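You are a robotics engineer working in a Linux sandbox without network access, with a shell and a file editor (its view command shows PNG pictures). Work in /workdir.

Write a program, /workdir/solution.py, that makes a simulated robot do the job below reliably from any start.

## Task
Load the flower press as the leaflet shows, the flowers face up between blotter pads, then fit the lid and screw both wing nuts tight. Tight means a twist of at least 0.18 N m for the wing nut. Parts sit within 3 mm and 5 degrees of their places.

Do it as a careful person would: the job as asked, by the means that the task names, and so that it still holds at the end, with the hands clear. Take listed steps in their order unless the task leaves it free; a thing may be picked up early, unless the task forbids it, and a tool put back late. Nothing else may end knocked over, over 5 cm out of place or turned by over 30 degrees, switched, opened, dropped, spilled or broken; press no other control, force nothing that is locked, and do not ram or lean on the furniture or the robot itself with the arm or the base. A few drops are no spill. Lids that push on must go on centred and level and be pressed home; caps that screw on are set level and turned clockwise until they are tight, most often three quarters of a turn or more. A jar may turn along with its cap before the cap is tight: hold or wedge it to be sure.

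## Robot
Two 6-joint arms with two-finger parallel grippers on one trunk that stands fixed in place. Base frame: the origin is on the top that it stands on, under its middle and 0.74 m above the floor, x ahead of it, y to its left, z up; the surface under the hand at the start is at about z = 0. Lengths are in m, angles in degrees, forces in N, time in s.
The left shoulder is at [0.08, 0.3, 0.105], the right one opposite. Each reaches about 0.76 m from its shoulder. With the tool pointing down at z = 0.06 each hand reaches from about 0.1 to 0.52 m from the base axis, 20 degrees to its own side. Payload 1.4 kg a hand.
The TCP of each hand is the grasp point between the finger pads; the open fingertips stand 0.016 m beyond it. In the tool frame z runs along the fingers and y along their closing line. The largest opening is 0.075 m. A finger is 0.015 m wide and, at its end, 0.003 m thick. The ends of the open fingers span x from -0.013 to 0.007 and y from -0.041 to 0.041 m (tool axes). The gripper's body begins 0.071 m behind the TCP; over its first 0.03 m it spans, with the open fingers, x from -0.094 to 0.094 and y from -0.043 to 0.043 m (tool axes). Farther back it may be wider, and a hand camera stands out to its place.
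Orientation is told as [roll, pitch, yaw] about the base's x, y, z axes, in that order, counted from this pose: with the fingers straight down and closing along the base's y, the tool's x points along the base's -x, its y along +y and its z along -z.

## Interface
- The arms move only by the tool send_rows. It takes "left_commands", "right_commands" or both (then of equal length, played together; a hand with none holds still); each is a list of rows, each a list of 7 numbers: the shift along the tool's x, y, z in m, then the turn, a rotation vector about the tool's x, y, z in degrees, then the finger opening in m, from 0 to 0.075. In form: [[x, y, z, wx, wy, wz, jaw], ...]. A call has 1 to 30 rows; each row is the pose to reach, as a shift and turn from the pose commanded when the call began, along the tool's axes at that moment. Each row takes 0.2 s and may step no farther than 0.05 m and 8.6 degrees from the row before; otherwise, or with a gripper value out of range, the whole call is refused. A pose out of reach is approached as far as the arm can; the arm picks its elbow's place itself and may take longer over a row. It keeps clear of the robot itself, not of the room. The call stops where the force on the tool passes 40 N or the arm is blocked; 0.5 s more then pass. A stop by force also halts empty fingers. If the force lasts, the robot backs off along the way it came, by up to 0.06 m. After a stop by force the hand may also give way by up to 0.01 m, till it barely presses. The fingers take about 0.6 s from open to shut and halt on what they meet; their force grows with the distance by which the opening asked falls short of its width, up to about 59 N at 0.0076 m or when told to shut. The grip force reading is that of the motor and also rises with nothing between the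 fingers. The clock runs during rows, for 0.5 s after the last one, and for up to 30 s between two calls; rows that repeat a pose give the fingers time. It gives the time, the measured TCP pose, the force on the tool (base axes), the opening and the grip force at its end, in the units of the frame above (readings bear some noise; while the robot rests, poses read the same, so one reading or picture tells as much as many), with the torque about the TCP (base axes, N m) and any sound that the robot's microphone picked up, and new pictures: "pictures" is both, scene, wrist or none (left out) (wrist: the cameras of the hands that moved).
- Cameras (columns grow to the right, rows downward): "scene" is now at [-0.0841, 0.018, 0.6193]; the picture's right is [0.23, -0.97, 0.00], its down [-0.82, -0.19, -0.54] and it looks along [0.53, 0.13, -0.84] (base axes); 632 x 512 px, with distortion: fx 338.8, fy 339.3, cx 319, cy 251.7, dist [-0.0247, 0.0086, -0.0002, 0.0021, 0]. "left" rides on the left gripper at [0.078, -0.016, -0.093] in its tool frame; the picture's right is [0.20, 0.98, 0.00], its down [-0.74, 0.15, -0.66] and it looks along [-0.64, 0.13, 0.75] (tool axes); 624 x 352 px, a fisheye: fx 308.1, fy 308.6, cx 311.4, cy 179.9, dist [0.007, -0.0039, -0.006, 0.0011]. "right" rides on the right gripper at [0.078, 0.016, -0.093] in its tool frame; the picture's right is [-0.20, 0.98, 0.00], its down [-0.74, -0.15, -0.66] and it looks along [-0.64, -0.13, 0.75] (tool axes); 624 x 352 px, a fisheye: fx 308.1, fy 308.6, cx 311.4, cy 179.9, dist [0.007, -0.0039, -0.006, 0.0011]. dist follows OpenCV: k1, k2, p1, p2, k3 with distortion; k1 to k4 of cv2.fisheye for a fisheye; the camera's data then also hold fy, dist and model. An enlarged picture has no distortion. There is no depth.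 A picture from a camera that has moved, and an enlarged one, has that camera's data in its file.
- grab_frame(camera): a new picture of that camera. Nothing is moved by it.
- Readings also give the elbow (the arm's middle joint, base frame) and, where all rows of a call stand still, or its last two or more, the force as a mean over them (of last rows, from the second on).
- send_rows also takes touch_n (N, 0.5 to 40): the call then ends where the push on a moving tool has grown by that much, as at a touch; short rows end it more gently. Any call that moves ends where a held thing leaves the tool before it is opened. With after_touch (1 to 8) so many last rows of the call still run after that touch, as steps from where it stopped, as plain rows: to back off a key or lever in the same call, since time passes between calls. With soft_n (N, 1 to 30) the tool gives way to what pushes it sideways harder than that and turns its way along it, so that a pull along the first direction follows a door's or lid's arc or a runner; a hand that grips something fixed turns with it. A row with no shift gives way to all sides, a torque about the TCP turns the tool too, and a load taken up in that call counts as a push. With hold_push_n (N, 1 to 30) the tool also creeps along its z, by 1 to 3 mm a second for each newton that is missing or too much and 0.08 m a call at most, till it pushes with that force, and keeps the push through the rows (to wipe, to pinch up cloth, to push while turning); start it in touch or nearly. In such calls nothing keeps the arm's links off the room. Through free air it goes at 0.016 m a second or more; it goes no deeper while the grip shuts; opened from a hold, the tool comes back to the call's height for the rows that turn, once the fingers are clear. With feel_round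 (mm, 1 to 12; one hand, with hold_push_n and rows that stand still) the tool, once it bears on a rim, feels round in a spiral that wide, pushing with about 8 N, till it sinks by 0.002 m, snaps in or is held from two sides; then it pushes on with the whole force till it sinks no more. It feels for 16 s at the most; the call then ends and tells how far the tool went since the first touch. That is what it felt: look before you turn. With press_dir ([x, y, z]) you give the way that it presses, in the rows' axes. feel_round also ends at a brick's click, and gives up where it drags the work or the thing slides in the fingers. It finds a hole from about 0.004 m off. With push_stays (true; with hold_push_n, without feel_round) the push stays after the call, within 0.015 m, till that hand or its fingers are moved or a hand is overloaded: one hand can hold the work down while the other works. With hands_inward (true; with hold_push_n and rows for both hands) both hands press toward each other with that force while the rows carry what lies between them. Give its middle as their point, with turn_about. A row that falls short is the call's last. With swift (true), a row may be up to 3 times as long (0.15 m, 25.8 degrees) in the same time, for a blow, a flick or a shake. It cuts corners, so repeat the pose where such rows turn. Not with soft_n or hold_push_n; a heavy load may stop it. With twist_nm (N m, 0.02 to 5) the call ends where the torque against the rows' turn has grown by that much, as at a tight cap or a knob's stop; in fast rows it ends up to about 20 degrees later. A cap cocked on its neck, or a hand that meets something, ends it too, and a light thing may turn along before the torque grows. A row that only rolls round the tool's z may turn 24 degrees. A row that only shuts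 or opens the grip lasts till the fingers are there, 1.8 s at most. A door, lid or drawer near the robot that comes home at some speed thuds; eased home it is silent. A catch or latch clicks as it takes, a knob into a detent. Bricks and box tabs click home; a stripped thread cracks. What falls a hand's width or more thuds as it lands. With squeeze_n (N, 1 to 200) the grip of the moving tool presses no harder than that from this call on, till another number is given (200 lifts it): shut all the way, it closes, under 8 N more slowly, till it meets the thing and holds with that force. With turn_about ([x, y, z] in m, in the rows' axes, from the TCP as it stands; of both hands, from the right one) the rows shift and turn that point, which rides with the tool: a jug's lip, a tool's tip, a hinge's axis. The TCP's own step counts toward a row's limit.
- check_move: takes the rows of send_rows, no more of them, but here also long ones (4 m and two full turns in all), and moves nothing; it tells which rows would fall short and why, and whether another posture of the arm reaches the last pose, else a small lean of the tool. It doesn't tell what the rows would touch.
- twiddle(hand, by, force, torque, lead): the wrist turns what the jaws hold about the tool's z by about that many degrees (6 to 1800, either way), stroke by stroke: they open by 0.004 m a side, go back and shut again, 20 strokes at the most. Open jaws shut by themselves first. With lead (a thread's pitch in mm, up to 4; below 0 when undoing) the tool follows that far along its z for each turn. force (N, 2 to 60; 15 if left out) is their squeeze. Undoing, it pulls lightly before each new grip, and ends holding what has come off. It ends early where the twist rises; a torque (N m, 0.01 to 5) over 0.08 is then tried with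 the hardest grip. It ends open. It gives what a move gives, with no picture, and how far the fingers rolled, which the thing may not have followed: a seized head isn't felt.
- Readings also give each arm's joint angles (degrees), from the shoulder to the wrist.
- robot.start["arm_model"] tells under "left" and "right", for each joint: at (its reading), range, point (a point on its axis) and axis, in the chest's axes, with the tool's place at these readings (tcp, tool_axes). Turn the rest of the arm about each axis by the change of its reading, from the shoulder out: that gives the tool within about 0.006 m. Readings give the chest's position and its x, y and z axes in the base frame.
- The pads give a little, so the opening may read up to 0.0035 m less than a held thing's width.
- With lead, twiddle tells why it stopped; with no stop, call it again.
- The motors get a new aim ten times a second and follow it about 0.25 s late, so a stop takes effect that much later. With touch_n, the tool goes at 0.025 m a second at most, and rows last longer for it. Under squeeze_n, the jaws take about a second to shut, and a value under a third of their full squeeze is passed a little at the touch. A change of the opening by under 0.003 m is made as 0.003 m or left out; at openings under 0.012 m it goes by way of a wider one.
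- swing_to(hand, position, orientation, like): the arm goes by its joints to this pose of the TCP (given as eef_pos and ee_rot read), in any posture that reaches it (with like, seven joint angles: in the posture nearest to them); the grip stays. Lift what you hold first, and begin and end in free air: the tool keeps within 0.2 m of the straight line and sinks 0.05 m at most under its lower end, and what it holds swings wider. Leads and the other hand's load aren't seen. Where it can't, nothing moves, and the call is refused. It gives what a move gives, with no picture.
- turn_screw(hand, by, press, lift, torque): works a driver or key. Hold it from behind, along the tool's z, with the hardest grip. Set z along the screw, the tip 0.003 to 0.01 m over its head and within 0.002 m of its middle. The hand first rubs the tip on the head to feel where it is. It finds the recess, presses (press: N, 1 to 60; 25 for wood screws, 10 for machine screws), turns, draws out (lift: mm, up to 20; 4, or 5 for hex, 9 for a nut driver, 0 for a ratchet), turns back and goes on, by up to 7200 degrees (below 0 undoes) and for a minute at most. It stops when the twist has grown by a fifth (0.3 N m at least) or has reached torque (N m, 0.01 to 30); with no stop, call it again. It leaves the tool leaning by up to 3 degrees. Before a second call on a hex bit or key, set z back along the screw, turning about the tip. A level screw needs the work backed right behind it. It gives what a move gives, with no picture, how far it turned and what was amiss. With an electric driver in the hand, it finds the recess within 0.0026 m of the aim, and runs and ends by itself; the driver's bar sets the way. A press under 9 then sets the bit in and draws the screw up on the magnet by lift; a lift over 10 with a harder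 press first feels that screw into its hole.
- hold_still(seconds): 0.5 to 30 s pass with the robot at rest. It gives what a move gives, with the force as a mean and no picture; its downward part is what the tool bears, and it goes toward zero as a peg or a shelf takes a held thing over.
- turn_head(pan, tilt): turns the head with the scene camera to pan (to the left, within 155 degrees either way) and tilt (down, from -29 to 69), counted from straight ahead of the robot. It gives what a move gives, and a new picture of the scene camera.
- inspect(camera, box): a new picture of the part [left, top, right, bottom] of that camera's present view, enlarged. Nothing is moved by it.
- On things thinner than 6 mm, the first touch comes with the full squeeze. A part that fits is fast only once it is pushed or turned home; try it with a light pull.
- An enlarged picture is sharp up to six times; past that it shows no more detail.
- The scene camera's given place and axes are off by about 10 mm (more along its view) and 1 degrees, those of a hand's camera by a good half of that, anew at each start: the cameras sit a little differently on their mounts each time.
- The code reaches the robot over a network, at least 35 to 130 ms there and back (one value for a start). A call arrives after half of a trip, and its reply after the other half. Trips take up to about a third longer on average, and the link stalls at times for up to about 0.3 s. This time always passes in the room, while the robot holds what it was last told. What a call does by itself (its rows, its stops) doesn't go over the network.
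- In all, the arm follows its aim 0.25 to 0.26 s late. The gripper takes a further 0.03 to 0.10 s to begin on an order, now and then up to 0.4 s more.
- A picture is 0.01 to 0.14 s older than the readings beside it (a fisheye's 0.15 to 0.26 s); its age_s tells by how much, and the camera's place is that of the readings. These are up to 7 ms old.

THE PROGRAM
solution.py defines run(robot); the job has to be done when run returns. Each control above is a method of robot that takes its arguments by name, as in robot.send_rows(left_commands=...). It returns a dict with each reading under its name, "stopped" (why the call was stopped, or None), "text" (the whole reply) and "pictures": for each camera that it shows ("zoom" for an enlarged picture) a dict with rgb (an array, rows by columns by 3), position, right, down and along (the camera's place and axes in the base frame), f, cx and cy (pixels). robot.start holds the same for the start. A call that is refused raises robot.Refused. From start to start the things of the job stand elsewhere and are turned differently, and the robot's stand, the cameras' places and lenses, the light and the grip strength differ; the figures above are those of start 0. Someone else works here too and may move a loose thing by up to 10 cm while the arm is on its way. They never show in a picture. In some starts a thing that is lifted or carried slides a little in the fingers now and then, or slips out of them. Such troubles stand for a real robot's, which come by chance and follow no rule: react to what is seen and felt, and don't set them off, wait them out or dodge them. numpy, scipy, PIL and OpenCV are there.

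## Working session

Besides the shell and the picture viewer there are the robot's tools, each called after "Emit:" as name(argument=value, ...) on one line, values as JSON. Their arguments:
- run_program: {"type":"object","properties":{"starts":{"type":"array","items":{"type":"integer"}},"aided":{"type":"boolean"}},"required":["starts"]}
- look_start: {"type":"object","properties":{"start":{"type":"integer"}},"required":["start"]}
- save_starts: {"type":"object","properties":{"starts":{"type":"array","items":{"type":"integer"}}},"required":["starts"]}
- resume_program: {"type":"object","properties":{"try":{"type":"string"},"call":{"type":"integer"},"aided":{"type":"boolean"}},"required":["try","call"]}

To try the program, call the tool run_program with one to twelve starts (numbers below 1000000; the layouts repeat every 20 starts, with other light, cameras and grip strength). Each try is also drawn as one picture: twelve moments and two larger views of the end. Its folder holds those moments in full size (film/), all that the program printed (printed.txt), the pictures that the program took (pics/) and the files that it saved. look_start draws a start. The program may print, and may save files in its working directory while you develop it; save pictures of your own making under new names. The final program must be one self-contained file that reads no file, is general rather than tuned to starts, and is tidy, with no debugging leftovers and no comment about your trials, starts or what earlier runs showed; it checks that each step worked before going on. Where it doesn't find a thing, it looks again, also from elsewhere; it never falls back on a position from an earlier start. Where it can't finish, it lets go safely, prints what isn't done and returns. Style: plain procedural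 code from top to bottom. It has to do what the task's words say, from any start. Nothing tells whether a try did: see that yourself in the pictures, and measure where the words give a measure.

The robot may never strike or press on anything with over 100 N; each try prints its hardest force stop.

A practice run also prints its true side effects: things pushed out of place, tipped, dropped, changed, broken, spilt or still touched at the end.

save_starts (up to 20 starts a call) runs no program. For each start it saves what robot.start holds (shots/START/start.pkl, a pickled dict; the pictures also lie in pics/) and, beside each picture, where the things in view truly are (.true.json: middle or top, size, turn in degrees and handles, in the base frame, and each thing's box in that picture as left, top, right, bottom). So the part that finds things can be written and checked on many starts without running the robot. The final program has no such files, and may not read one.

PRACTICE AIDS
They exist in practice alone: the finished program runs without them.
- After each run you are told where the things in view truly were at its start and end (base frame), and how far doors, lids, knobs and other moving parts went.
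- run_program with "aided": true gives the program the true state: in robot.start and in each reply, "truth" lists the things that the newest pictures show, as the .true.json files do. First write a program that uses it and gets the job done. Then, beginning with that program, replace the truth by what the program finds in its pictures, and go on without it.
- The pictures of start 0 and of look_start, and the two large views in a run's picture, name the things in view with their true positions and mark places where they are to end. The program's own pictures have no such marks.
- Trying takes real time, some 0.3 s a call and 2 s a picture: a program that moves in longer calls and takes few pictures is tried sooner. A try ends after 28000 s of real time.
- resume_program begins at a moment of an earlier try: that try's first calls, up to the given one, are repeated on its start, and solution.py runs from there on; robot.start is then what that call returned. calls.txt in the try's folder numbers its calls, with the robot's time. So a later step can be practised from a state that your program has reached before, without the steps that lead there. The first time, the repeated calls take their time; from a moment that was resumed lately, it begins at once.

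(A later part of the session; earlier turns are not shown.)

Emit:
run_program(starts=[0,1,2,4,5,6,7,9,12,16,17,18], aided=true)

```text
start 0: the program ran to its end; ended at 2275 s after 906 calls; force stops 0; side effects: press chrysanthemum1 broken; picture: runs/029_start0/film.png
truly, at the start (base frame, m): press base middle [0.327, 0.12, 0.052], turned -90.0 degrees; blotter pad middle [0.191, 0.36, 0.019], turned -90.0 degrees; yellow chrysanthemum head middle [0.218, -0.026, 0.013], turned 138.0 degrees; yellow chrysanthemum head middle [0.493, -0.238, 0.008], turned -89.0 degrees; yellow chrysanthemum head middle [0.149, 0.006, 0.011], turned -134.0 degrees; blotter pad middle [0.275, 0.36, 0.019], turned -90.0 degrees; purple aster head middle [0.377, -0.24, 0.009], turned 158.0 degrees; purple aster head middle [0.335, -0.025, 0.013], turned -74.0 degrees; purple aster head middle [0.478, -0.151, 0.013], turned -167.0 degrees; blotter pad middle [0.359, 0.36, 0.019], turned -90.0 degrees; pink daisy head middle [0.385, -0.174, 0.013], turned -83.0 degrees; pink daisy head middle [0.322, -0.117, 0.013], turned 149.0 degrees; pink daisy head middle [0.418, -0.074, 0.013], turned 89.0 degrees; blotter pad middle [0.443, 0.36, 0.019], turned -90.0 degrees; press lid middle [0.439, 0.12, 0.014], turned -90.0 degrees; wing nut middle [0.219, 0.153, 0.017], turned -133.0 degrees
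truly, at the end (base frame, m): press base middle [0.325, 0.125, 0.052], turned -92.0 degrees; blotter pad middle [0.326, 0.124, 0.071], turned 88.0 degrees; yellow chrysanthemum head middle [0.327, 0.172, 0.034], turned 104.0 degrees; yellow chrysanthemum head middle [0.325, 0.126, 0.034], turned -1.0 degrees; yellow chrysanthemum head middle [0.324, 0.077, 0.034], turned 132.0 degrees; blotter pad middle [0.326, 0.124, 0.056], turned -92.0 degrees; purple aster head middle [0.324, 0.126, 0.049], turned 119.0 degrees; purple aster head middle [0.326, 0.174, 0.049], turned -16.0 degrees; purple aster head middle [0.322, 0.078, 0.049], turned -90.0 degrees; blotter pad middle [0.324, 0.126, 0.042], turned -93.0 degrees; pink daisy head middle [0.324, 0.078, 0.064], turned 21.0 degrees; pink daisy head middle [0.327, 0.172, 0.064], turned 149.0 degrees; pink daisy head middle [0.326, 0.125, 0.064], turned 73.0 degrees; blotter pad middle [0.325, 0.124, 0.027], turned -92.0 degrees; press lid middle [0.326, 0.125, 0.08], turned -92.0 degrees; wing nut middle [0.321, 0.042, 0.095], turned 9.0 degrees
The press is loaded and both wing nuts are tight.

start 1: the program ran to its end; ended at 2209 s after 874 calls; force stops 0; side effects: none; picture: runs/029_start1/film.png
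truly, at the start (base frame, m): press base middle [0.327, 0.12, 0.052], turned -90.0 degrees; blotter pad middle [0.191, 0.36, 0.019], turned -90.0 degrees; yellow chrysanthemum head middle [0.171, -0.018, 0.013], turned 105.0 degrees; yellow chrysanthemum head middle [0.351, -0.228, 0.013], turned -131.0 degrees; yellow chrysanthemum head middle [0.461, -0.218, 0.013], turned -117.0 degrees; blotter pad middle [0.275, 0.36, 0.019], turned -90.0 degrees; purple aster head middle [0.237, -0.085, 0.013], turned 79.0 degrees; purple aster head middle [0.317, -0.045, 0.013], turned 8.0 degrees; purple aster head middle [0.489, -0.131, 0.01], turned 128.0 degrees; blotter pad middle [0.359, 0.36, 0.019], turned -90.0 degrees; pink daisy head middle [0.245, -0.239, 0.009], turned -63.0 degrees; pink daisy head middle [0.42, -0.13, 0.013], turned -77.0 degrees; pink daisy head middle [0.444, -0.057, 0.013], turned -151.0 degrees; blotter pad middle [0.443, 0.36, 0.019], turned -90.0 degrees; press lid middle [0.439, 0.12, 0.014], turned -90.0 degrees; wing nut middle [0.217, 0.17, 0.017], turned -110.0 degrees
truly, at the end (base frame, m): press base middle [0.321, 0.122, 0.052], turned -90.0 degrees; blotter pad middle [0.321, 0.123, 0.071], turned 90.0 degrees; yellow chrysanthemum head middle [0.32, 0.171, 0.034], turned 86.0 degrees; yellow chrysanthemum head middle [0.32, 0.077, 0.034], turned -94.0 degrees; blotter pad middle [0.322, 0.12, 0.056], turned -90.0 degrees; purple aster head middle [0.321, 0.171, 0.049], turned 54.0 degrees; purple aster head middle [0.32, 0.074, 0.049], turned -15.0 degrees; purple aster head middle [0.32, 0.123, 0.049], turned 173.0 degrees; blotter pad middle [0.32, 0.123, 0.042], turned -90.0 degrees; pink daisy head middle [0.326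, 0.077, 0.063], turned -48.0 degrees; pink daisy head middle [0.322, 0.169, 0.064], turned 144.0 degrees; blotter pad middle [0.319, 0.122, 0.027], turned -90.0 degrees; press lid middle [0.322, 0.121, 0.08], turned -90.0 degrees; wing nut middle [0.32, 0.039, 0.095], turned 7.0 degrees; wing nut middle [0.321, 0.205, 0.095], turned 34.0 degrees; press board middle [0.317, 0.12, 0.008], turned -90.0 degrees
The press is loaded and both wing nuts are tight.

start 2: the program ran to its end; ended at 2070 s after 826 calls; force stops 0; side effects: none; picture: runs/029_start2/film.png
truly, at the start (base frame, m): press base middle [0.327, 0.17, 0.052], turned -90.0 degrees; blotter pad middle [0.191, 0.41, 0.019], turned -90.0 degrees; yellow chrysanthemum head middle [0.225, 0.047, 0.013], turned -100.0 degrees; yellow chrysanthemum head middle [0.356, -0.056, 0.013], turned 83.0 degrees; yellow chrysanthemum head middle [0.48, -0.184, 0.011], turned -98.0 degrees; blotter pad middle [0.275, 0.41, 0.019], turned -90.0 degrees; purple aster head middle [0.237, -0.063, 0.013], turned -39.0 degrees; purple aster head middle [0.317, 0.005, 0.013], turned 8.0 degrees; purple aster head middle [0.478, -0.1, 0.013], turned -78.0 degrees; blotter pad middle [0.359, 0.41, 0.019], turned -90.0 degrees; pink daisy head middle [0.242, -0.135, 0.013], turned 102.0 degrees; pink daisy head middle [0.411, -0.093, 0.013], turned -173.0 degrees; pink daisy head middle [0.448, -0.013, 0.013], turned 7.0 degrees; blotter pad middle [0.443, 0.41, 0.019], turned -90.0 degrees; press lid middle [0.439, 0.17, 0.014], turned -90.0 degrees; wing nut middle [0.217, 0.238, 0.017], turned -114.0 degrees
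truly, at the end (base frame, m): press base middle [0.319, 0.171, 0.052], turned -94.0 degrees; blotter pad middle [0.319, 0.171, 0.071], turned -94.0 degrees; yellow chrysanthemum head middle [0.322, 0.22, 0.034], turned -140.0 degrees; yellow chrysanthemum head middle [0.314, 0.125, 0.034], turned 41.0 degrees; yellow chrysanthemum head middle [0.317, 0.171, 0.034], turned -24.0 degrees; blotter pad middle [0.319, 0.17, 0.057], turned -94.0 degrees; purple aster head middle [0.314, 0.124, 0.049], turned -80.0 degrees; purple aster head middle [0.322, 0.217, 0.049], turned -44.0 degrees; purple aster head middle [0.317, 0.172, 0.049], turned -141.0 degrees; blotter pad middle [0.319, 0.17, 0.042], turned -94.0 degrees; pink daisy head middle [0.322, 0.218, 0.064], turned -169.0 degrees; pink daisy head middle [0.319, 0.171, 0.064], turned 176.0 degrees; pink daisy head middle [0.313, 0.125, 0.064], turned -83.0 degrees; blotter pad middle [0.318, 0.172, 0.027], turned -94.0 degrees; press lid middle [0.318, 0.171, 0.08], turned -94.0 degrees; wing nut middle [0.313, 0.089, 0.095], turned -131.0 degrees
The press is loaded and both wing nuts are tight.

start 4: the program ran to its end; ended at 2328 s after 938 calls; force stops 0; side effects: none; picture: runs/029_start4/film.png
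truly, at the start (base frame, m): press base middle [0.327, 0.12, 0.052], turned -90.0 degrees; blotter pad middle [0.191, 0.36, 0.019], turned -90.0 degrees; yellow chrysanthemum head middle [0.233, 0.011, 0.013], turned 111.0 degrees; yellow chrysanthemum head middle [0.483, -0.236, 0.01], turned 53.0 degrees; yellow chrysanthemum head middle [0.222, -0.244, 0.008], turned 94.0 degrees; blotter pad middle [0.275, 0.36, 0.019], turned -90.0 degrees; purple aster head middle [0.382, -0.122, 0.013], turned -84.0 degrees; purple aster head middle [0.331, -0.051, 0.013], turned 22.0 degrees; purple aster head middle [0.462, -0.129, 0.013], turned -89.0 degrees; blotter pad middle [0.359, 0.36, 0.019], turned -90.0 degrees; pink daisy head middle [0.406, -0.199, 0.013], turned 93.0 degrees; pink daisy head middle [0.159, -0.02, 0.013], turned -77.0 degrees; pink daisy head middle [0.402, -0.049, 0.013], turned -164.0 degrees; blotter pad middle [0.443, 0.36, 0.019], turned -90.0 degrees; press lid middle [0.424, 0.115, 0.014], turned 83.0 degrees; wing nut middle [0.217, 0.17, 0.017], turned -110.0 degrees
truly, at the end (base frame, m): press base middle [0.327, 0.124, 0.052], turned -92.0 degrees; blotter pad middle [0.327, 0.123, 0.071], turned 88.0 degrees; yellow chrysanthemum head middle [0.329, 0.173, 0.034], turned 80.0 degrees; yellow chrysanthemum head middle [0.327, 0.123, 0.034], turned 11.0 degrees; yellow chrysanthemum head middle [0.325, 0.076, 0.034], turned 41.0 degrees; blotter pad middle [0.327, 0.125, 0.056], turned -92.0 degrees; purple aster head middle [0.326, 0.076, 0.049], turned -11.0 degrees; purple aster head middle [0.327, 0.171, 0.049], turned 153.0 degrees; purple aster head middle [0.326, 0.123, 0.049], turned -168.0 degrees; blotter pad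 middle [0.327, 0.123, 0.042], turned -92.0 degrees; pink daisy head middle [0.327, 0.125, 0.064], turned 132.0 degrees; pink daisy head middle [0.328, 0.172, 0.064], turned -92.0 degrees; pink daisy head middle [0.325, 0.077, 0.064], turned -136.0 degrees; blotter pad middle [0.327, 0.124, 0.027], turned -92.0 degrees; press lid middle [0.327, 0.123, 0.08], turned 89.0 degrees; wing nut middle [0.325, 0.041, 0.095], turned 3.0 degrees
The press is loaded and both wing nuts are tight.

start 5: the program ran to its end; ended at 2338 s after 957 calls; force stops 0; side effects: none; picture: runs/029_start5/film.png
truly, at the start (base frame, m): press base middle [0.327, 0.12, 0.052], turned -90.0 degrees; blotter pad middle [0.191, 0.36, 0.019], turned -90.0 degrees; yellow chrysanthemum head middle [0.207, -0.013, 0.013], turned 153.0 degrees; yellow chrysanthemum head middle [0.315, -0.228, 0.013], turned 42.0 degrees; yellow chrysanthemum head middle [0.407, -0.121, 0.013], turned -86.0 degrees; blotter pad middle [0.275, 0.36, 0.019], turned -90.0 degrees; purple aster head middle [0.226, -0.082, 0.013], turned -26.0 degrees; purple aster head middle [0.341, -0.021, 0.013], turned -173.0 degrees; purple aster head middle [0.441, -0.186, 0.013], turned 156.0 degrees; blotter pad middle [0.359, 0.36, 0.019], turned -90.0 degrees; pink daisy head middle [0.243, -0.155, 0.013], turned -173.0 degrees; pink daisy head middle [0.293, -0.095, 0.013], turned 102.0 degrees; pink daisy head middle [0.402, -0.049, 0.013], turned -164.0 degrees; blotter pad middle [0.443, 0.36, 0.019], turned -90.0 degrees; press lid middle [0.439, 0.12, 0.014], turned -90.0 degrees; wing nut middle [0.231, 0.183, 0.017], turned -154.0 degrees
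truly, at the end (base frame, m): press base middle [0.297, 0.148, 0.052], turned -100.0 degrees; blotter pad middle [0.296, 0.148, 0.072], turned 80.0 degrees; yellow chrysanthemum head middle [0.306, 0.195, 0.034], turned 116.0 degrees; yellow chrysanthemum head middle [0.298, 0.147, 0.034], turned -85.0 degrees; blotter pad middle [0.296, 0.147, 0.057], turned -100.0 degrees; purple aster head middle [0.288, 0.102, 0.049], turned -136.0 degrees; blotter pad middle [0.296, 0.149, 0.042], turned -101.0 degrees; pink daisy head middle [0.287, 0.1, 0.064], turned 154.0 degrees; pink daisy head middle [0.296, 0.148, 0.064], turned -159.0 degrees; blotter pad middle [0.297, 0.147, 0.027], turned -100.0 degrees; press lid middle [0.296, 0.147, 0.081], turned -101.0 degrees; wing nut middle [0.282, 0.067, 0.095], turned 43.0 degrees; wing nut middle [0.312, 0.23, 0.095], turned 20.0 degrees; press board middle [0.317, 0.12, 0.008], turned -90.0 degrees; yellow t-shirt middle [0.279, -0.373, 0.032], its own corners (two of the hem, then the upper outer ends) [[0.275, -0.294, 0.001], [0.283, -0.366, 0.001], [0.181, -0.422, 0.001], [0.356, -0.318, 0.001]], the middle of its top edge [0.257, -0.457, 0.005], 20% lying open
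Stopped: a wing nut could not be screwed down. Not done: the wing nuts, the last check.

start 6: the program ran to its end; ended at 1509 s after 713 calls; force stops 0; side effects: press daisy2 broken; picture: runs/029_start6/film.png
truly, at the start (base frame, m): press base middle [0.372, 0.141, 0.052], turned 110.0 degrees; blotter pad middle [0.241, 0.41, 0.019], turned -90.0 degrees; yellow chrysanthemum head middle [0.498, -0.06, 0.013], turned -3.0 degrees; yellow chrysanthemum head middle [0.396, -0.136, 0.013], turned -145.0 degrees; yellow chrysanthemum head middle [0.295, -0.127, 0.013], turned 176.0 degrees; blotter pad middle [0.325, 0.41, 0.019], turned -90.0 degrees; purple aster head middle [0.278, -0.056, 0.013], turned -88.0 degrees; purple aster head middle [0.382, -0.035, 0.013], turned -108.0 degrees; purple aster head middle [0.492, -0.186, 0.01], turned 24.0 degrees; blotter pad middle [0.409, 0.41, 0.019], turned -90.0 degrees; pink daisy head middle [0.221, 0.024, 0.013], turned -87.0 degrees; pink daisy head middle [0.27, -0.187, 0.01], turned 85.0 degrees; pink daisy head middle [0.44, -0.04, 0.013], turned -101.0 degrees; blotter pad middle [0.493, 0.41, 0.019], turned -90.0 degrees; press lid middle [0.489, 0.17, 0.014], turned -90.0 degrees; wing nut middle [0.267, 0.22, 0.017], turned -110.0 degrees
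truly, at the end (base frame, m): press base middle [0.375, 0.14, 0.052], turned 112.0 degrees; blotter pad middle [0.374, 0.141, 0.071], turned -68.0 degrees; yellow chrysanthemum head middle [0.374, 0.14, 0.034], turned -148.0 degrees; yellow chrysanthemum head middle [0.357, 0.186, 0.034], turned -142.0 degrees; yellow chrysanthemum head middle [0.392, 0.096, 0.034], turned 175.0 degrees; blotter pad middle [0.375, 0.14, 0.057], turned -68.0 degrees; purple aster head middle [0.356, 0.185, 0.049], turned -78.0 degrees; purple aster head middle [0.392, 0.096, 0.049], turned -23.0 degrees; purple aster head middle [0.374, 0.14, 0.049], turned 144.0 degrees; blotter pad middle [0.373, 0.14, 0.042], turned -68.0 degrees; pink daisy head middle [0.357, 0.185, 0.064], turned 7.0 degrees; pink daisy head middle [0.392, 0.096, 0.064], turned 38.0 degrees; pink daisy head middle [0.375, 0.141, 0.064], turned 123.0 degrees; blotter pad middle [0.376, 0.14, 0.027], turned -68.0 degrees; press lid middle [0.375, 0.139, 0.08], turned -68.0 degrees; wing nut middle [0.251, 0.006, 0.017], turned -56.0 degrees
Stopped: a wing nut is stuck on its bolt. Not done: the wing nuts, the last check.

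start 7: the program ran to its end; ended at 1858 s after 742 calls; force stops 0; side effects: press daisy2 broken; picture: runs/029_start7/film.png
truly, at the start (base frame, m): press base middle [0.335, 0.102, 0.052], turned -91.0 degrees; blotter pad middle [0.191, 0.36, 0.019], turned -90.0 degrees; yellow chrysanthemum head middle [0.163, 0.003, 0.013], turned 13.0 degrees; yellow chrysanthemum head middle [0.293, -0.242, 0.009], turned -174.0 degrees; yellow chrysanthemum head middle [0.457, -0.132, 0.013], turned 89.0 degrees; blotter pad middle [0.275, 0.36, 0.019], turned -90.0 degrees; purple aster head middle [0.358, -0.241, 0.009], turned 91.0 degrees; purple aster head middle [0.317, -0.045, 0.013], turned 8.0 degrees; purple aster head middle [0.473, -0.189, 0.013], turned 156.0 degrees; blotter pad middle [0.359, 0.36, 0.019], turned -90.0 degrees; pink daisy head middle [0.255, -0.053, 0.013], turned -22.0 degrees; pink daisy head middle [0.289, -0.118, 0.013], turned -136.0 degrees; pink daisy head middle [0.448, -0.058, 0.013], turned -28.0 degrees; blotter pad middle [0.443, 0.36, 0.019], turned -90.0 degrees; press lid middle [0.439, 0.12, 0.014], turned -90.0 degrees; wing nut middle [0.204, 0.154, 0.017], turned 84.0 degrees
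truly, at the end (base frame, m): press base middle [0.283, 0.111, 0.052], turned -117.0 degrees; blotter pad middle [0.283, 0.112, 0.072], turned 63.0 degrees; yellow chrysanthemum head middle [0.304, 0.153, 0.034], turned -34.0 degrees; yellow chrysanthemum head middle [0.283, 0.111, 0.034], turned 19.0 degrees; blotter pad middle [0.284, 0.11, 0.057], turned -117.0 degrees; purple aster head middle [0.304, 0.153, 0.049], turned -104.0 degrees; purple aster head middle [0.283, 0.109, 0.049], turned -162.0 degrees; blotter pad middle [0.283, 0.11, 0.042], turned 63.0 degrees; pink daisy head middle [0.309, 0.151, 0.064], turned -77.0 degrees; pink daisy head middle [0.271, 0.061, 0.064], turned -75.0 degrees; pink daisy head middle [0.29, 0.107, 0.064], turned -103.0 degrees; blotter pad middle [0.283, 0.11, 0.027], turned -117.0 degrees; press lid middle [0.284, 0.111, 0.081], turned -117.0 degrees; wing nut middle [0.245, 0.037, 0.096], turned -144.0 degrees; wing nut middle [0.192, 0.063, 0.017], turned 42.0 degrees; press board middle [0.317, 0.12, 0.008], turned -90.0 degrees
Stopped: a wing nut could not be screwed down. Not done: the wing nuts, the last check.

start 9: the program ran to its end; ended at 2259 s after 893 calls; force stops 0; side effects: none; picture: runs/029_start9/film.png
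truly, at the start (base frame, m): press base middle [0.327, 0.12, 0.052], turned -90.0 degrees; blotter pad middle [0.191, 0.36, 0.019], turned -90.0 degrees; yellow chrysanthemum head middle [0.174, -0.027, 0.013], turned 129.0 degrees; yellow chrysanthemum head middle [0.322, -0.236, 0.01], turned -54.0 degrees; yellow chrysanthemum head middle [0.49, -0.181, 0.01], turned -122.0 degrees; blotter pad middle [0.275, 0.36, 0.019], turned -90.0 degrees; purple aster head middle [0.237, -0.113, 0.013], turned -39.0 degrees; purple aster head middle [0.337, -0.042, 0.013], turned 154.0 degrees; purple aster head middle [0.392, -0.239, 0.009], turned -180.0 degrees; blotter pad middle [0.359, 0.36, 0.019], turned -90.0 degrees; pink daisy head middle [0.212, -0.183, 0.013], turned -173.0 degrees; pink daisy head middle [0.353, -0.111, 0.013], turned -175.0 degrees; pink daisy head middle [0.45, -0.054, 0.013], turned 172.0 degrees; blotter pad middle [0.443, 0.36, 0.019], turned -90.0 degrees; press lid middle [0.439, 0.12, 0.014], turned -90.0 degrees; wing nut middle [0.217, 0.17, 0.017], turned -110.0 degrees
truly, at the end (base frame, m): press base middle [0.335, 0.126, 0.052], turned -89.0 degrees; blotter pad middle [0.335, 0.127, 0.072], turned 91.0 degrees; yellow chrysanthemum head middle [0.334, 0.078, 0.034], turned -135.0 degrees; yellow chrysanthemum head middle [0.333, 0.127, 0.034], turned -74.0 degrees; blotter pad middle [0.335, 0.127, 0.057], turned -89.0 degrees; purple aster head middle [0.336, 0.079, 0.049], turned -10.0 degrees; purple aster head middle [0.334, 0.175, 0.049], turned 97.0 degrees; purple aster head middle [0.335, 0.129, 0.049], turned 130.0 degrees; blotter pad middle [0.335, 0.127, 0.042], turned -89.0 degrees; pink daisy head middle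 [0.337, 0.079, 0.064], turned -169.0 degrees; pink daisy head middle [0.334, 0.176, 0.064], turned -172.0 degrees; pink daisy head middle [0.335, 0.13, 0.064], turned 86.0 degrees; blotter pad middle [0.334, 0.125, 0.027], turned -89.0 degrees; press lid middle [0.336, 0.127, 0.081], turned -89.0 degrees; wing nut middle [0.337, 0.043, 0.095], turned -5.0 degrees; wing nut middle [0.333, 0.209, 0.095], turned -150.0 degrees
The press is loaded and both wing nuts are tight.

start 12: the program ran to its end; ended at 2063 s after 855 calls; force stops 0; side effects: none; picture: runs/029_start12/film.png
truly, at the start (base frame, m): press base middle [0.327, 0.12, 0.052], turned -90.0 degrees; blotter pad middle [0.191, 0.36, 0.019], turned -90.0 degrees; yellow chrysanthemum head middle [0.246, -0.176, 0.013], turned 6.0 degrees; yellow chrysanthemum head middle [0.261, -0.044, 0.013], turned 20.0 degrees; yellow chrysanthemum head middle [0.136, -0.001, 0.008], turned 104.0 degrees; blotter pad middle [0.275, 0.36, 0.019], turned -90.0 degrees; purple aster head middle [0.393, -0.211, 0.013], turned -81.0 degrees; purple aster head middle [0.323, -0.026, 0.013], turned -176.0 degrees; purple aster head middle [0.227, -0.237, 0.01], turned 100.0 degrees; blotter pad middle [0.359, 0.36, 0.019], turned -90.0 degrees; pink daisy head middle [0.439, -0.115, 0.013], turned 133.0 degrees; pink daisy head middle [0.213, -0.115, 0.013], turned -40.0 degrees; pink daisy head middle [0.444, -0.034, 0.013], turned -130.0 degrees; blotter pad middle [0.443, 0.36, 0.019], turned -90.0 degrees; press lid middle [0.439, 0.12, 0.014], turned -90.0 degrees; wing nut middle [0.217, 0.17, 0.017], turned -110.0 degrees
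truly, at the end (base frame, m): press base middle [0.325, 0.123, 0.052], turned -90.0 degrees; blotter pad middle [0.325, 0.123, 0.072], turned 90.0 degrees; yellow chrysanthemum head middle [0.325, 0.124, 0.034], turned 26.0 degrees; yellow chrysanthemum head middle [0.324, 0.075, 0.034], turned -11.0 degrees; blotter pad middle [0.326, 0.123, 0.057], turned -91.0 degrees; purple aster head middle [0.325, 0.122, 0.049], turned -46.0 degrees; purple aster head middle [0.326, 0.171, 0.049], turned 131.0 degrees; purple aster head middle [0.325, 0.075, 0.049], turned 57.0 degrees; blotter pad middle [0.325, 0.122, 0.042], turned -91.0 degrees; pink daisy head middle [0.325, 0.123, 0.064], turned 89.0 degrees; pink daisy head middle [0.326, 0.172, 0.064], turned -1.0 degrees; pink daisy head middle [0.325, 0.076, 0.064], turned -90.0 degrees; blotter pad middle [0.324, 0.123, 0.027], turned -90.0 degrees; press lid middle [0.326, 0.123, 0.08], turned -90.0 degrees; wing nut middle [0.324, 0.04, 0.095], turned 7.0 degrees; wing nut middle [0.325, 0.206, 0.095], turned 32.0 degrees
The press is loaded and both wing nuts are tight.

start 16: the program ran to its end; ended at 10 s after 12 calls; force stops 0; side effects: none; picture: runs/029_start16/film.png
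truly, at the start (base frame, m): press base middle [0.377, 0.22, 0.052], turned -90.0 degrees; blotter pad middle [0.241, 0.46, 0.019], turned -90.0 degrees; yellow chrysanthemum head middle [0.293, 0.005, 0.013], turned 41.0 degrees; yellow chrysanthemum head middle [0.354, -0.1, 0.013], turned -13.0 degrees; yellow chrysanthemum head middle [0.524, -0.121, 0.013], turned 0.0 degrees; blotter pad middle [0.325, 0.46, 0.019], turned -90.0 degrees; purple aster head middle [0.52, -0.058, 0.013], turned 119.0 degrees; purple aster head middle [0.367, 0.055, 0.013], turned 8.0 degrees; purple aster head middle [0.434, -0.081, 0.013], turned -87.0 degrees; blotter pad middle [0.409, 0.46, 0.019], turned -90.0 degrees; pink daisy head middle [0.28, -0.06, 0.013], turned -157.0 degrees; pink daisy head middle [0.262, -0.14, 0.009], turned 143.0 degrees; pink daisy head middle [0.459, 0.04, 0.013], turned -114.0 degrees; blotter pad middle [0.493, 0.46, 0.019], turned -90.0 degrees; press lid middle [0.489, 0.22, 0.014], turned -90.0 degrees; wing nut middle [0.284, 0.288, 0.017], turned 118.0 degrees
truly, at the end (base frame, m): press base middle [0.377, 0.22, 0.052], turned -90.0 degrees; blotter pad middle [0.241, 0.46, 0.019], turned -90.0 degrees; yellow chrysanthemum head middle [0.293, 0.005, 0.013], turned 41.0 degrees; yellow chrysanthemum head middle [0.354, -0.1, 0.013], turned -13.0 degrees; yellow chrysanthemum head middle [0.524, -0.121, 0.013], turned 0.0 degrees; blotter pad middle [0.325, 0.46, 0.019], turned -90.0 degrees; purple aster head middle [0.52, -0.058, 0.013], turned 119.0 degrees; purple aster head middle [0.367, 0.055, 0.013], turned 8.0 degrees; purple aster head middle [0.434, -0.081, 0.013], turned -87.0 degrees; blotter pad middle [0.409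, 0.46, 0.019], turned -90.0 degrees; pink daisy head middle [0.28, -0.06, 0.013], turned -157.0 degrees; pink daisy head middle [0.262, -0.14, 0.009], turned 143.0 degrees; pink daisy head middle [0.459, 0.04, 0.013], turned -114.0 degrees; blotter pad middle [0.493, 0.46, 0.019], turned -90.0 degrees; press lid middle [0.489, 0.22, 0.014], turned -90.0 degrees; wing nut middle [0.284, 0.288, 0.017], turned 118.0 degrees
Stopped: the lid was not found. Not done: finding the kit, the pad under the yellow flowers, the yellow flowers, the pad under the purple flowers, the purple flowers, the pad under the pink flowers, the pink flowers, the top pad, the lid, the wing nuts, the last check.
                  ~~~~~~~~~^^
  File "solution.py", line 19, in side_pose
    p=np.array([0.16+back,-0.09,0.09]); yaw=np.arctan2(*(job.press[:2,3]-p[:2])[::-1])
                                                         ^^^^^^^^^
AttributeError: 'types.SimpleNamespace' object has no attribute 'press'

start 17: the program ran to its end; ended at 1484 s after 605 calls; force stops 0; side effects: none; picture: runs/029_start17/film.png
truly, at the start (base frame, m): press base middle [0.327, 0.12, 0.052], turned -90.0 degrees; blotter pad middle [0.191, 0.36, 0.019], turned -90.0 degrees; yellow chrysanthemum head middle [0.232, -0.041, 0.013], turned -180.0 degrees; yellow chrysanthemum head middle [0.327, -0.189, 0.013], turned -133.0 degrees; yellow chrysanthemum head middle [0.464, -0.129, 0.013], turned -159.0 degrees; blotter pad middle [0.275, 0.36, 0.019], turned -90.0 degrees; purple aster head middle [0.174, -0.016, 0.013], turned 99.0 degrees; purple aster head middle [0.339, -0.044, 0.013], turned -123.0 degrees; purple aster head middle [0.463, -0.224, 0.013], turned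 21.0 degrees; blotter pad middle [0.359, 0.36, 0.019], turned -90.0 degrees; pink daisy head middle [0.205, -0.156, 0.013], turned 123.0 degrees; pink daisy head middle [0.322, -0.117, 0.013], turned 149.0 degrees; pink daisy head middle [0.452, -0.032, 0.013], turned -67.0 degrees; blotter pad middle [0.443, 0.36, 0.019], turned -90.0 degrees; press lid middle [0.426, 0.118, 0.014], turned -91.0 degrees; wing nut middle [0.217, 0.17, 0.017], turned -110.0 degrees
truly, at the end (base frame, m): press base middle [0.283, 0.123, 0.052], turned -114.0 degrees; blotter pad middle [0.284, 0.123, 0.071], turned 66.0 degrees; yellow chrysanthemum head middle [0.303, 0.166, 0.034], turned 111.0 degrees; yellow chrysanthemum head middle [0.285, 0.123, 0.034], turned 73.0 degrees; blotter pad middle [0.284, 0.123, 0.057], turned -114.0 degrees; purple aster head middle [0.266, 0.092, 0.049], turned 147.0 degrees; blotter pad middle [0.284, 0.123, 0.042], turned -114.0 degrees; pink daisy head middle [0.282, 0.073, 0.064], turned -163.0 degrees; pink daisy head middle [0.299, 0.117, 0.064], turned 21.0 degrees; blotter pad middle [0.284, 0.122, 0.027], turned -114.0 degrees; press lid middle [0.283, 0.124, 0.08], turned -114.0 degrees; wing nut middle [0.23, 0.05, 0.09], turned -116.0 degrees; wing nut middle [0.197, 0.082, 0.017], turned -99.0 degrees; press board middle [0.317, 0.12, 0.008], turned -90.0 degrees; yellow t-shirt middle [0.28, -0.374, 0.031], its own corners (two of the hem, then the upper outer ends) [[0.275, -0.294, 0.001], [0.283, -0.366, 0.001], [0.181, -0.422, 0.001], [0.356, -0.318, 0.001]], the middle of its top edge [0.256, -0.457, 0.005], 21% lying open
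Stopped: a wing nut could not be screwed down. Not done: the wing nuts, the last check.

start 18: the program ran to its end; ended at 2850 s after 1203 calls; force stops 0; side effects: none; picture: runs/029_start18/film.png
truly, at the start (base frame, m): press base middle [0.377, 0.12, 0.052], turned -90.0 degrees; blotter pad middle [0.241, 0.36, 0.019], turned -90.0 degrees; yellow chrysanthemum head middle [0.404, -0.111, 0.013], turned 1.0 degrees; yellow chrysanthemum head middle [0.53, -0.13, 0.013], turned -9.0 degrees; yellow chrysanthemum head middle [0.457, -0.121, 0.013], turned -86.0 degrees; blotter pad middle [0.325, 0.36, 0.019], turned -90.0 degrees; purple aster head middle [0.322, -0.121, 0.013], turned -10.0 degrees; purple aster head middle [0.367, -0.045, 0.013], turned 8.0 degrees; purple aster head middle [0.456, -0.208, 0.013], turned -159.0 degrees; blotter pad middle [0.409, 0.36, 0.019], turned -90.0 degrees; pink daisy head middle [0.383, -0.234, 0.011], turned 10.0 degrees; pink daisy head middle [0.222, -0.004, 0.013], turned 138.0 degrees; pink daisy head middle [0.492, -0.068, 0.013], turned 180.0 degrees; blotter pad middle [0.493, 0.36, 0.019], turned -90.0 degrees; press lid middle [0.489, 0.12, 0.014], turned -90.0 degrees; wing nut middle [0.267, 0.17, 0.017], turned -110.0 degrees
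truly, at the end (base frame, m): press base middle [0.392, 0.074, 0.052], turned -91.0 degrees; blotter pad middle [0.391, 0.075, 0.071], turned -91.0 degrees; yellow chrysanthemum head middle [0.392, 0.122, 0.034], turned -12.0 degrees; yellow chrysanthemum head middle [0.391, 0.075, 0.034], turned -46.0 degrees; yellow chrysanthemum head middle [0.39, 0.028, 0.034], turned -39.0 degrees; blotter pad middle [0.392, 0.075, 0.056], turned -91.0 degrees; purple aster head middle [0.39, 0.027, 0.049], turned -29.0 degrees; purple aster head middle [0.393, 0.123, 0.049], turned 61.0 degrees; purple aster head middle [0.391, 0.075, 0.049], turned -152.0 degrees; blotter pad middle [0.392, 0.074, 0.042], turned -92.0 degrees; pink daisy head middle [0.391, 0.075, 0.064], turned -67.0 degrees; pink daisy head middle [0.393, 0.124, 0.064], turned 91.0 degrees; pink daisy head middle [0.392, 0.027, 0.064], turned 68.0 degrees; blotter pad middle [0.391, 0.076, 0.027], turned -91.0 degrees; press lid middle [0.391, 0.074, 0.08], turned 89.0 degrees; wing nut middle [0.39, -0.009, 0.095], turned 30.0 degrees
Stopped: a wing nut could not be screwed down. Not done: the wing nuts, the last check.
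```

```bash
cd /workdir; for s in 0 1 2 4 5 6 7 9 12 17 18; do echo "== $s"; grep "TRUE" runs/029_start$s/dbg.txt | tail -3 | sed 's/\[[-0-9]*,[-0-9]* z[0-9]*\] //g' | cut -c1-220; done
```

```text
== 0
[902 7605s] TRUE end  base [0.325, 0.125] -92.0 ye-47,0 ye-1,0 ye48,1 pu-49,-1 pu-1,-1 pu47,-1 pi-47,0 pi0,1 pi47,1 NUT1 z95 101
[904 7618s] TRUE wait  base [0.325, 0.125] -92.0 ye-47,0 ye-1,0 ye48,1 pu-49,-1 pu-1,-1 pu47,-1 pi-47,0 pi0,1 pi47,1 NUT1 z95 101
[906 7631s] TRUE wait  base [0.325, 0.125] -92.0 ye-47,0 ye-1,0 ye48,1 pu-49,-1 pu-1,-1 pu47,-1 pi-47,0 pi0,1 pi47,1 NUT1 z95 101
== 1
[870 6729s] TRUE end  base [0.321, 0.122] -90.0 ye-49,-1 ye-3,0 ye45,-1 pu-49,0 pu-1,-1 pu48,-1 pi-47,1 pi0,0 pi45,5 NUT1 z95 97
[872 6744s] TRUE wait  base [0.321, 0.122] -90.0 ye-49,-1 ye-3,0 ye45,-1 pu-49,0 pu-1,-1 pu48,-1 pi-47,1 pi0,0 pi45,5 NUT1 z95 97
[874 6759s] TRUE wait  base [0.321, 0.122] -90.0 ye-49,-1 ye-3,0 ye45,-1 pu-49,0 pu-1,-1 pu48,-1 pi-47,1 pi0,0 pi45,5 NUT1 z95 97
== 2
[822 2735s] TRUE end  base [0.319, 0.171] -94.0 ye-49,0 ye0,-2 ye46,-2 pu-46,0 pu-1,-2 pu47,-2 pi-47,0 pi0,0 pi46,-3 NUT1 z95 323
[824 2747s] TRUE wait  base [0.319, 0.171] -94.0 ye-49,0 ye0,-2 ye46,-2 pu-46,0 pu-1,-2 pu47,-2 pi-47,0 pi0,0 pi46,-3 NUT1 z95 323
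[826 2760s] TRUE wait  base [0.319, 0.171] -94.0 ye-49,0 ye0,-2 ye46,-2 pu-46,0 pu-1,-2 pu47,-2 pi-47,0 pi0,0 pi46,-3 NUT1 z95 323
== 4
[934 3329s] TRUE end  base [0.327, 0.124] -92.0 ye-49,0 ye1,0 ye48,0 pu-47,-2 pu1,-1 pu48,1 pi-48,-1 pi-1,0 pi47,0 NUT1 z95 95
[936 3342s] TRUE wait  base [0.327, 0.124] -92.0 ye-49,0 ye1,0 ye48,0 pu-47,-2 pu1,-1 pu48,1 pi-48,-1 pi-1,0 pi47,0 NUT1 z95 95
[938 3355s] TRUE wait  base [0.327, 0.124] -92.0 ye-49,0 ye1,0 ye48,0 pu-47,-2 pu1,-1 pu48,1 pi-48,-1 pi-1,0 pi47,0 NUT1 z95 95
== 5
[953 3884s] TRUE end  base [0.297, 0.148] -100.0 ye-48,1 ye1,1 ye49,0 pu-48,0 pu-1,-1 pu47,-1 pi-47,1 pi0,-1 pi49,-2 NUT1 z95 143
[955 3895s] TRUE wait  base [0.297, 0.148] -100.0 ye-48,1 ye1,1 ye49,0 pu-48,0 pu-1,-1 pu47,-1 pi-47,1 pi0,-1 pi49,-2 NUT1 z95 143
[957 3906s] TRUE wait  base [0.297, 0.148] -100.0 ye-48,1 ye1,1 ye49,0 pu-48,0 pu-1,-1 pu47,-1 pi-47,1 pi0,-1 pi49,-2 NUT1 z95 143
== 6
[709 1647s] TRUE end  base [0.375, 0.14] 112.0 NUT1 z17 192 ye-49,1 ye0,-1 ye47,-1 pu-49,-1 pu0,-1 pu47,-1 pi-48,0 pi-1,0 pi47,-1 [1,0 z80]
[711 1659s] TRUE wait  base [0.375, 0.14] 112.0 NUT1 z17 192 ye-49,1 ye0,-1 ye47,-1 pu-49,-1 pu0,-1 pu47,-1 pi-48,0 pi-1,0 pi47,-1 [1,0 z80]
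[713 1670s] TRUE wait  base [0.375, 0.14] 112.0 NUT1 z17 192 ye-49,1 ye0,-1 ye47,-1 pu-49,-1 pu0,-1 pu47,-1 pi-48,0 pi-1,0 pi47,-1 [1,0 z80]
== 7
[738 4518s] TRUE end  base [0.283, 0.111] -117.0 ye-47,0 ye0,0 ye49,0 pu-47,0 pu2,1 pu49,0 pi-47,5 pi0,8 pi50,12 NUT1 z96 333
[740 4531s] TRUE wait  base [0.283, 0.111] -117.0 ye-47,0 ye0,0 ye49,0 pu-47,0 pu2,1 pu49,0 pi-47,5 pi0,8 pi50,12 NUT1 z96 333
[742 4545s] TRUE wait  base [0.283, 0.111] -117.0 ye-47,0 ye0,0 ye49,0 pu-47,0 pu2,1 pu49,0 pi-47,5 pi0,8 pi50,12 NUT1 z96 333
== 9
[889 5474s] TRUE end  base [0.335, 0.126] -89.0 ye-48,-1 ye-1,-2 ye48,-2 pu-49,0 pu-3,0 pu47,0 pi-50,0 pi-4,0 pi47,1 NUT1 z95 84
[891 5487s] TRUE wait  base [0.335, 0.126] -89.0 ye-48,-1 ye-1,-2 ye48,-2 pu-49,0 pu-3,0 pu47,0 pi-50,0 pi-4,0 pi47,1 NUT1 z95 84
[893 5500s] TRUE wait  base [0.335, 0.126] -89.0 ye-48,-1 ye-1,-2 ye48,-2 pu-49,0 pu-3,0 pu47,0 pi-50,0 pi-4,0 pi47,1 NUT1 z95 84
== 12
[851 2713s] TRUE end  base [0.325, 0.123] -90.0 ye-49,1 ye-1,0 ye48,-1 pu-48,1 pu1,0 pu48,0 pi-49,1 pi0,0 pi47,0 NUT1 z95 97
[853 2725s] TRUE wait  base [0.325, 0.123] -90.0 ye-49,1 ye-1,0 ye48,-1 pu-48,1 pu1,0 pu48,0 pi-49,1 pi0,0 pi47,0 NUT1 z95 97
[855 2737s] TRUE wait  base [0.325, 0.123] -90.0 ye-49,1 ye-1,0 ye48,-1 pu-48,1 pu1,0 pu48,0 pi-49,1 pi0,0 pi47,0 NUT1 z95 97
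== 17
[601 4721s] TRUE end  base [0.283, 0.123] -114.0 ye-47,1 ye-1,2 ye46,2 pu-49,1 pu-3,1t1 pu35,-3t1 pi-49,16 pi-1,17t1 pi46,19 NUT1 z90 358
[603 4734s] TRUE wait  base [0.283, 0.123] -114.0 ye-47,1 ye-1,2 ye46,2 pu-49,1 pu-3,1t1 pu35,-3t1 pi-49,16 pi-1,17t1 pi46,19 NUT1 z90 358
[605 4746s] TRUE wait  base [0.283, 0.123] -114.0 ye-47,1 ye-1,2 ye46,2 pu-49,1 pu-3,1t1 pu35,-3t1 pi-49,16 pi-1,17t1 pi46,19 NUT1 z90 358
== 18
[1199 3306s] TRUE end  base [0.392, 0.074] -91.0 ye-48,-1 ye-1,-1 ye46,-1 pu-49,0 pu-1,-1 pu47,-1 pi-50,0 pi-1,-1 pi47,1 NUT1 z95 121
[1201 3318s] TRUE wait  base [0.392, 0.074] -91.0 ye-48,-1 ye-1,-1 ye46,-1 pu-49,0 pu-1,-1 pu47,-1 pi-50,0 pi-1,-1 pi47,1 NUT1 z95 121
[1203 3330s] TRUE wait  base [0.392, 0.074] -91.0 ye-48,-1 ye-1,-1 ye46,-1 pu-49,0 pu-1,-1 pu47,-1 pi-50,0 pi-1,-1 pi47,1 NUT1 z95 121
```

```bash
cd /workdir && cat > tmp/ns.sh <<'E'
#!/bin/bash
# nut-phase summary
sed -n '/CHECKPOINT lid/,$p' runs/$1/dbg.txt | grep -E "ROUND|AGAIN|TRUE after|MISHAP|turned False|!! call|sunk|end " | grep -v "torque grew" | sed 's/\[[-0-9]*,[-0-9]* z[0-9]*\] \?//g; s/ base \[[^]]*\]//; s/TRUE after/>/' | cut -c1-${2:-170}
E
chmod +x tmp/ns.sh; for s in 1 12; do echo "== $s"; tmp/ns.sh 029_start$s; done
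```

```text
== 1
[438 4931s] sunk [-0.47 -0.21 -3.91] aim [ 0. -0.  0.] [2.5, -3.2, 1.3]
[539 5379s] sunk [-0.81  0.4  -3.2 ] aim [0. 0. 0.] [2.6, -1.4, 3.4]
[629 5873s] > -1 z 87.2 False  -90.0 ye-50,-1 ye0,-1 ye47,-2 pu-49,-1 pu-1,-1 pu48,-1 pi-47,1 pi0,-1 pi48,0 NUT1 z96 316
[631 5876s] ROUND 1 rise -0.31
[647 5936s] > 1 z 86.9 False  -90.0 ye-50,-1 ye0,-1 ye47,-2 pu-49,-1 pu-1,-1 pu48,-1 pi-47,1 pi0,-1 pi49,-1 NUT1 z96 132
[649 5940s] ROUND -1 rise 0.03
[663 6003s] > -1 z 86.7 False  -90.0 ye-49,0 ye0,0 ye47,-1 pu-49,0 pu-1,0 pu48,0 pi-47,1 pi0,0 pi49,0 NUT1 z96 132
[665 6008s] ROUND 1 rise 0.06
[673 6022s] MISHAP the nut was not gripped
[691 6097s] > 1 z 86.4 False  -90.0 ye-49,0 ye1,0 ye47,-1 pu-49,0 pu-1,0 pu48,0 pi-47,1 pi0,0 pi48,1 NUT1 z95 313
[693 6101s] ROUND -1 rise 0.08
[705 6157s] > -1 z 86.2 False  -90.0 ye-49,0 ye0,0 ye47,-1 pu-49,0 pu-1,0 pu48,0 pi-47,2 pi0,0 pi48,1 NUT1 z95 313
[707 6161s] ROUND 1 rise 0.51
[721 6226s] > 1 z 85.9 False  -90.0 ye-49,0 ye0,0 ye47,-1 pu-49,0 pu-1,0 pu48,0 pi-47,1 pi0,0 pi48,1 NUT1 z95 134
[723 6230s] ROUND -1 rise -0.16
[735 6304s] > -1 z 85.7 False  -90.0 ye-49,0 ye0,0 ye47,0 pu-49,0 pu-1,0 pu48,0 pi-47,2 pi0,1 pi47,2 NUT1 z95 134
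[737 6308s] ROUND 1 rise 0.40
[743 6323s] MISHAP the nut was not gripped
[759 6356s] MISHAP the nut was not gripped
[771 6397s] turned False 181 z 85.9 0.0137 [-0.8, 0.4, 0.7] [-0.09, -0.09, -0.04] [321.29  38.97  89.17]
[787 6461s] > 1 z 85.7 True  -90.0 ye-50,0 ye-2,1 ye45,0 pu-49,1 pu-1,0 pu47,0 pi-47,2 pi0,1 pi46,4 NUT1 z95 97
[789 6465s] ROUND -1 rise 0.17
[799 6499s] turned False 181 z 85.7 0.0137 [-0.1, 1.9, 2.9] [-0.13, -0.06, -0.12] [320.44 206.56  90.3 ]
[818 6577s] > -1 z 85.6 True  -90.0 ye-49,0 ye-2,1 ye45,-1 pu-49,0 pu-1,0 pu48,0 pi-47,2 pi0,1 pi46,5 NUT1 z95 97
[818 6577s] AGAIN 1
[826 6595s] MISHAP the nut was not gripped
[838 6633s] turned False 144 z 85.7 0.0127 [1.1, 0.3, 1.4] [0.0, 0.02, -0.11] [320.02  40.68  90.64]
[846 6662s] > 1 z 85.6 True  -90.0 ye-50,0 ye-4,1 ye44,0 pu-49,0 pu-2,0 pu47,0 pi-48,2 pi-1,1 pi45,6 NUT1 z95 97
[846 6662s] AGAIN -1
[858 6696s] turned False 147 z 85.6 0.0127 [0.4, -0.2, 1.1] [0.12, 0.03, -0.05] [318.48 206.85  90.44]
[866 6720s] > -1 z 85.5 True  -90.0 ye-49,-1 ye-3,0 ye45,-1 pu-49,0 pu-1,-1 pu48,-1 pi-47,1 pi0,0 pi45,5 NUT1 z95 97
[868 6724s] end nut 0.97 0.99 [ -0.43  -0.07 -10.14]
[868 6724s] end nut 0.99 0.92 [ -0.56   0.23 -10.19]
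[868 6724s] end lid 0.96 [ 0.71  0.18  0.97  0.1   0.12 -0.08]
[870 6729s] TRUE end  -90.0 ye-49,-1 ye-3,0 ye45,-1 pu-49,0 pu-1,-1 pu48,-1 pi-47,1 pi0,0 pi45,5 NUT1 z95 97
[874 6759s] end cpu 87.845273728
== 12
[441 1233s] sunk [-0.14  0.25 -3.21] aim [ 0. -0.  0.] [-0.2, -0.5, 0.3]
[537 1635s] sunk [-0.96  0.56 -3.48] aim [0. 0. 0.] [0.5, 1.0, 1.2]
[599 1904s] > -1 z 87.9 False  -90.0 ye-49,0 ye-1,-1 ye48,-1 pu-48,1 pu0,-1 pu48,-1 pi-49,0 pi0,-1 pi47,-1 NUT1 z96 132
[601 1908s] ROUND 1 rise 0.16
[615 1966s] > 1 z 87.1 False  -90.0 ye-49,0 ye-1,0 ye48,-1 pu-48,1 pu0,0 pu48,0 pi-49,0 pi-1,0 pi47,0 NUT1 z95 313
[617 1969s] ROUND -1 rise -1.06
[629 2014s] > -1 z 87.4 False  -90.0 ye-49,0 ye-1,0 ye48,-1 pu-48,1 pu0,0 pu48,0 pi-49,0 pi-1,0 pi47,0 NUT1 z95 313
[631 2018s] ROUND -1 rise -1.16
[643 2066s] > -1 z 86.9 False  -90.0 ye-49,0 ye0,-1 ye48,-1 pu-48,0 pu1,-1 pu48,0 pi-48,0 pi0,0 pi47,0 NUT1 z95 313
[645 2070s] ROUND -1 rise -1.08
[657 2126s] > -1 z 86.4 False  -90.0 ye-49,0 ye0,0 ye48,0 pu-48,1 pu1,0 pu48,0 pi-48,0 pi0,1 pi47,1 NUT1 z95 313
[659 2130s] ROUND -1 rise -0.83
[673 2192s] > -1 z 85.9 False  -90.0 ye-49,0 ye0,0 ye48,0 pu-48,1 pu1,0 pu48,0 pi-48,1 pi0,1 pi47,1 NUT1 z95 313
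[675 2196s] ROUND -1 rise -0.46
[687 2255s] > -1 z 85.4 False  -90.0 ye-49,0 ye0,0 ye48,0 pu-48,1 pu1,0 pu48,0 pi-48,0 pi0,0 pi47,1 NUT1 z96 313
[689 2260s] ROUND 1 rise 0.27
[703 2312s] > 1 z 86.6 False  -90.0 ye-49,0 ye0,0 ye48,0 pu-48,1 pu1,0 pu48,0 pi-48,0 pi0,0 pi47,1 NUT1 z95 133
[705 2315s] ROUND -1 rise -0.28
[713 2343s] turned False 182 z 85.4 0.0137 [-0.6, 0.1, 2.3] [-0.07, -0.1, -0.11] [324.95 208.68  89.45]
[730 2395s] > -1 z 85.2 True  -90.0 ye-49,0 ye-1,0 ye48,0 pu-48,1 pu1,0 pu48,0 pi-49,0 pi0,0 pi47,0 NUT1 z95 132
[732 2399s] ROUND 1 rise -0.11
[740 2426s] turned False 178 z 86.6 0.0137 [0.3, 1.1, 2.5] [-0.14, 0.01, -0.12] [325.78  42.33  90.01]
[765 2499s] MISHAP the nut was not gripped
[777 2532s] turned False 143 z 86.4 0.0127 [-0.3, -0.6, 0.6] [0.02, 0.0, -0.01] [324.12  43.37  90.64]
[785 2549s] > 1 z 86.4 True  -90.0 ye-49,0 ye-1,0 ye48,-1 pu-48,1 pu0,0 pu48,0 pi-49,0 pi0,0 pi47,0 NUT1 z95 97
[785 2549s] AGAIN -1
[795 2570s] turned False 143 z 85.2 0.0137 [-0.2, 0.8, 1.6] [-0.11, -0.02, -0.12] [325.7  210.08  90.89]
[820 2645s] turned False 140 z 85.2 0.0127 [-0.2, 0.0, 1.4] [0.08, 0.0, -0.03] [323.08 209.61  90.79]
[829 2665s] > -1 z 85.1 True  -90.0 ye-49,0 ye0,-1 ye48,-1 pu-48,1 pu1,0 pu48,0 pi-48,1 pi0,0 pi47,0 NUT1 z95 97
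[829 2665s] AGAIN 1
[839 2689s] turned False 143 z 86.4 0.0127 [0.0, -0.4, 2.6] [0.02, 0.01, -0.08] [324.47  44.09  90.96]
[847 2706s] > 1 z 86.3 True  -90.0 ye-49,1 ye-1,0 ye48,-1 pu-48,1 pu1,0 pu48,0 pi-49,1 pi0,0 pi47,0 NUT1 z95 97
[849 2709s] end nut 0.96 1.00 [-0.75  0.9  -9.62]
[849 2709s] end nut 0.99 0.90 [ -0.33  -0.12 -10.48]
[849 2709s] end lid 0.98 [ 0.17  0.64  1.61  0.4   0.4  -0.08]
[851 2713s] TRUE end  -90.0 ye-49,1 ye-1,0 ye48,-1 pu-48,1 pu1,0 pu48,0 pi-49,1 pi0,0 pi47,0 NUT1 z95 97
[855 2737s] end cpu 73.868523243
```

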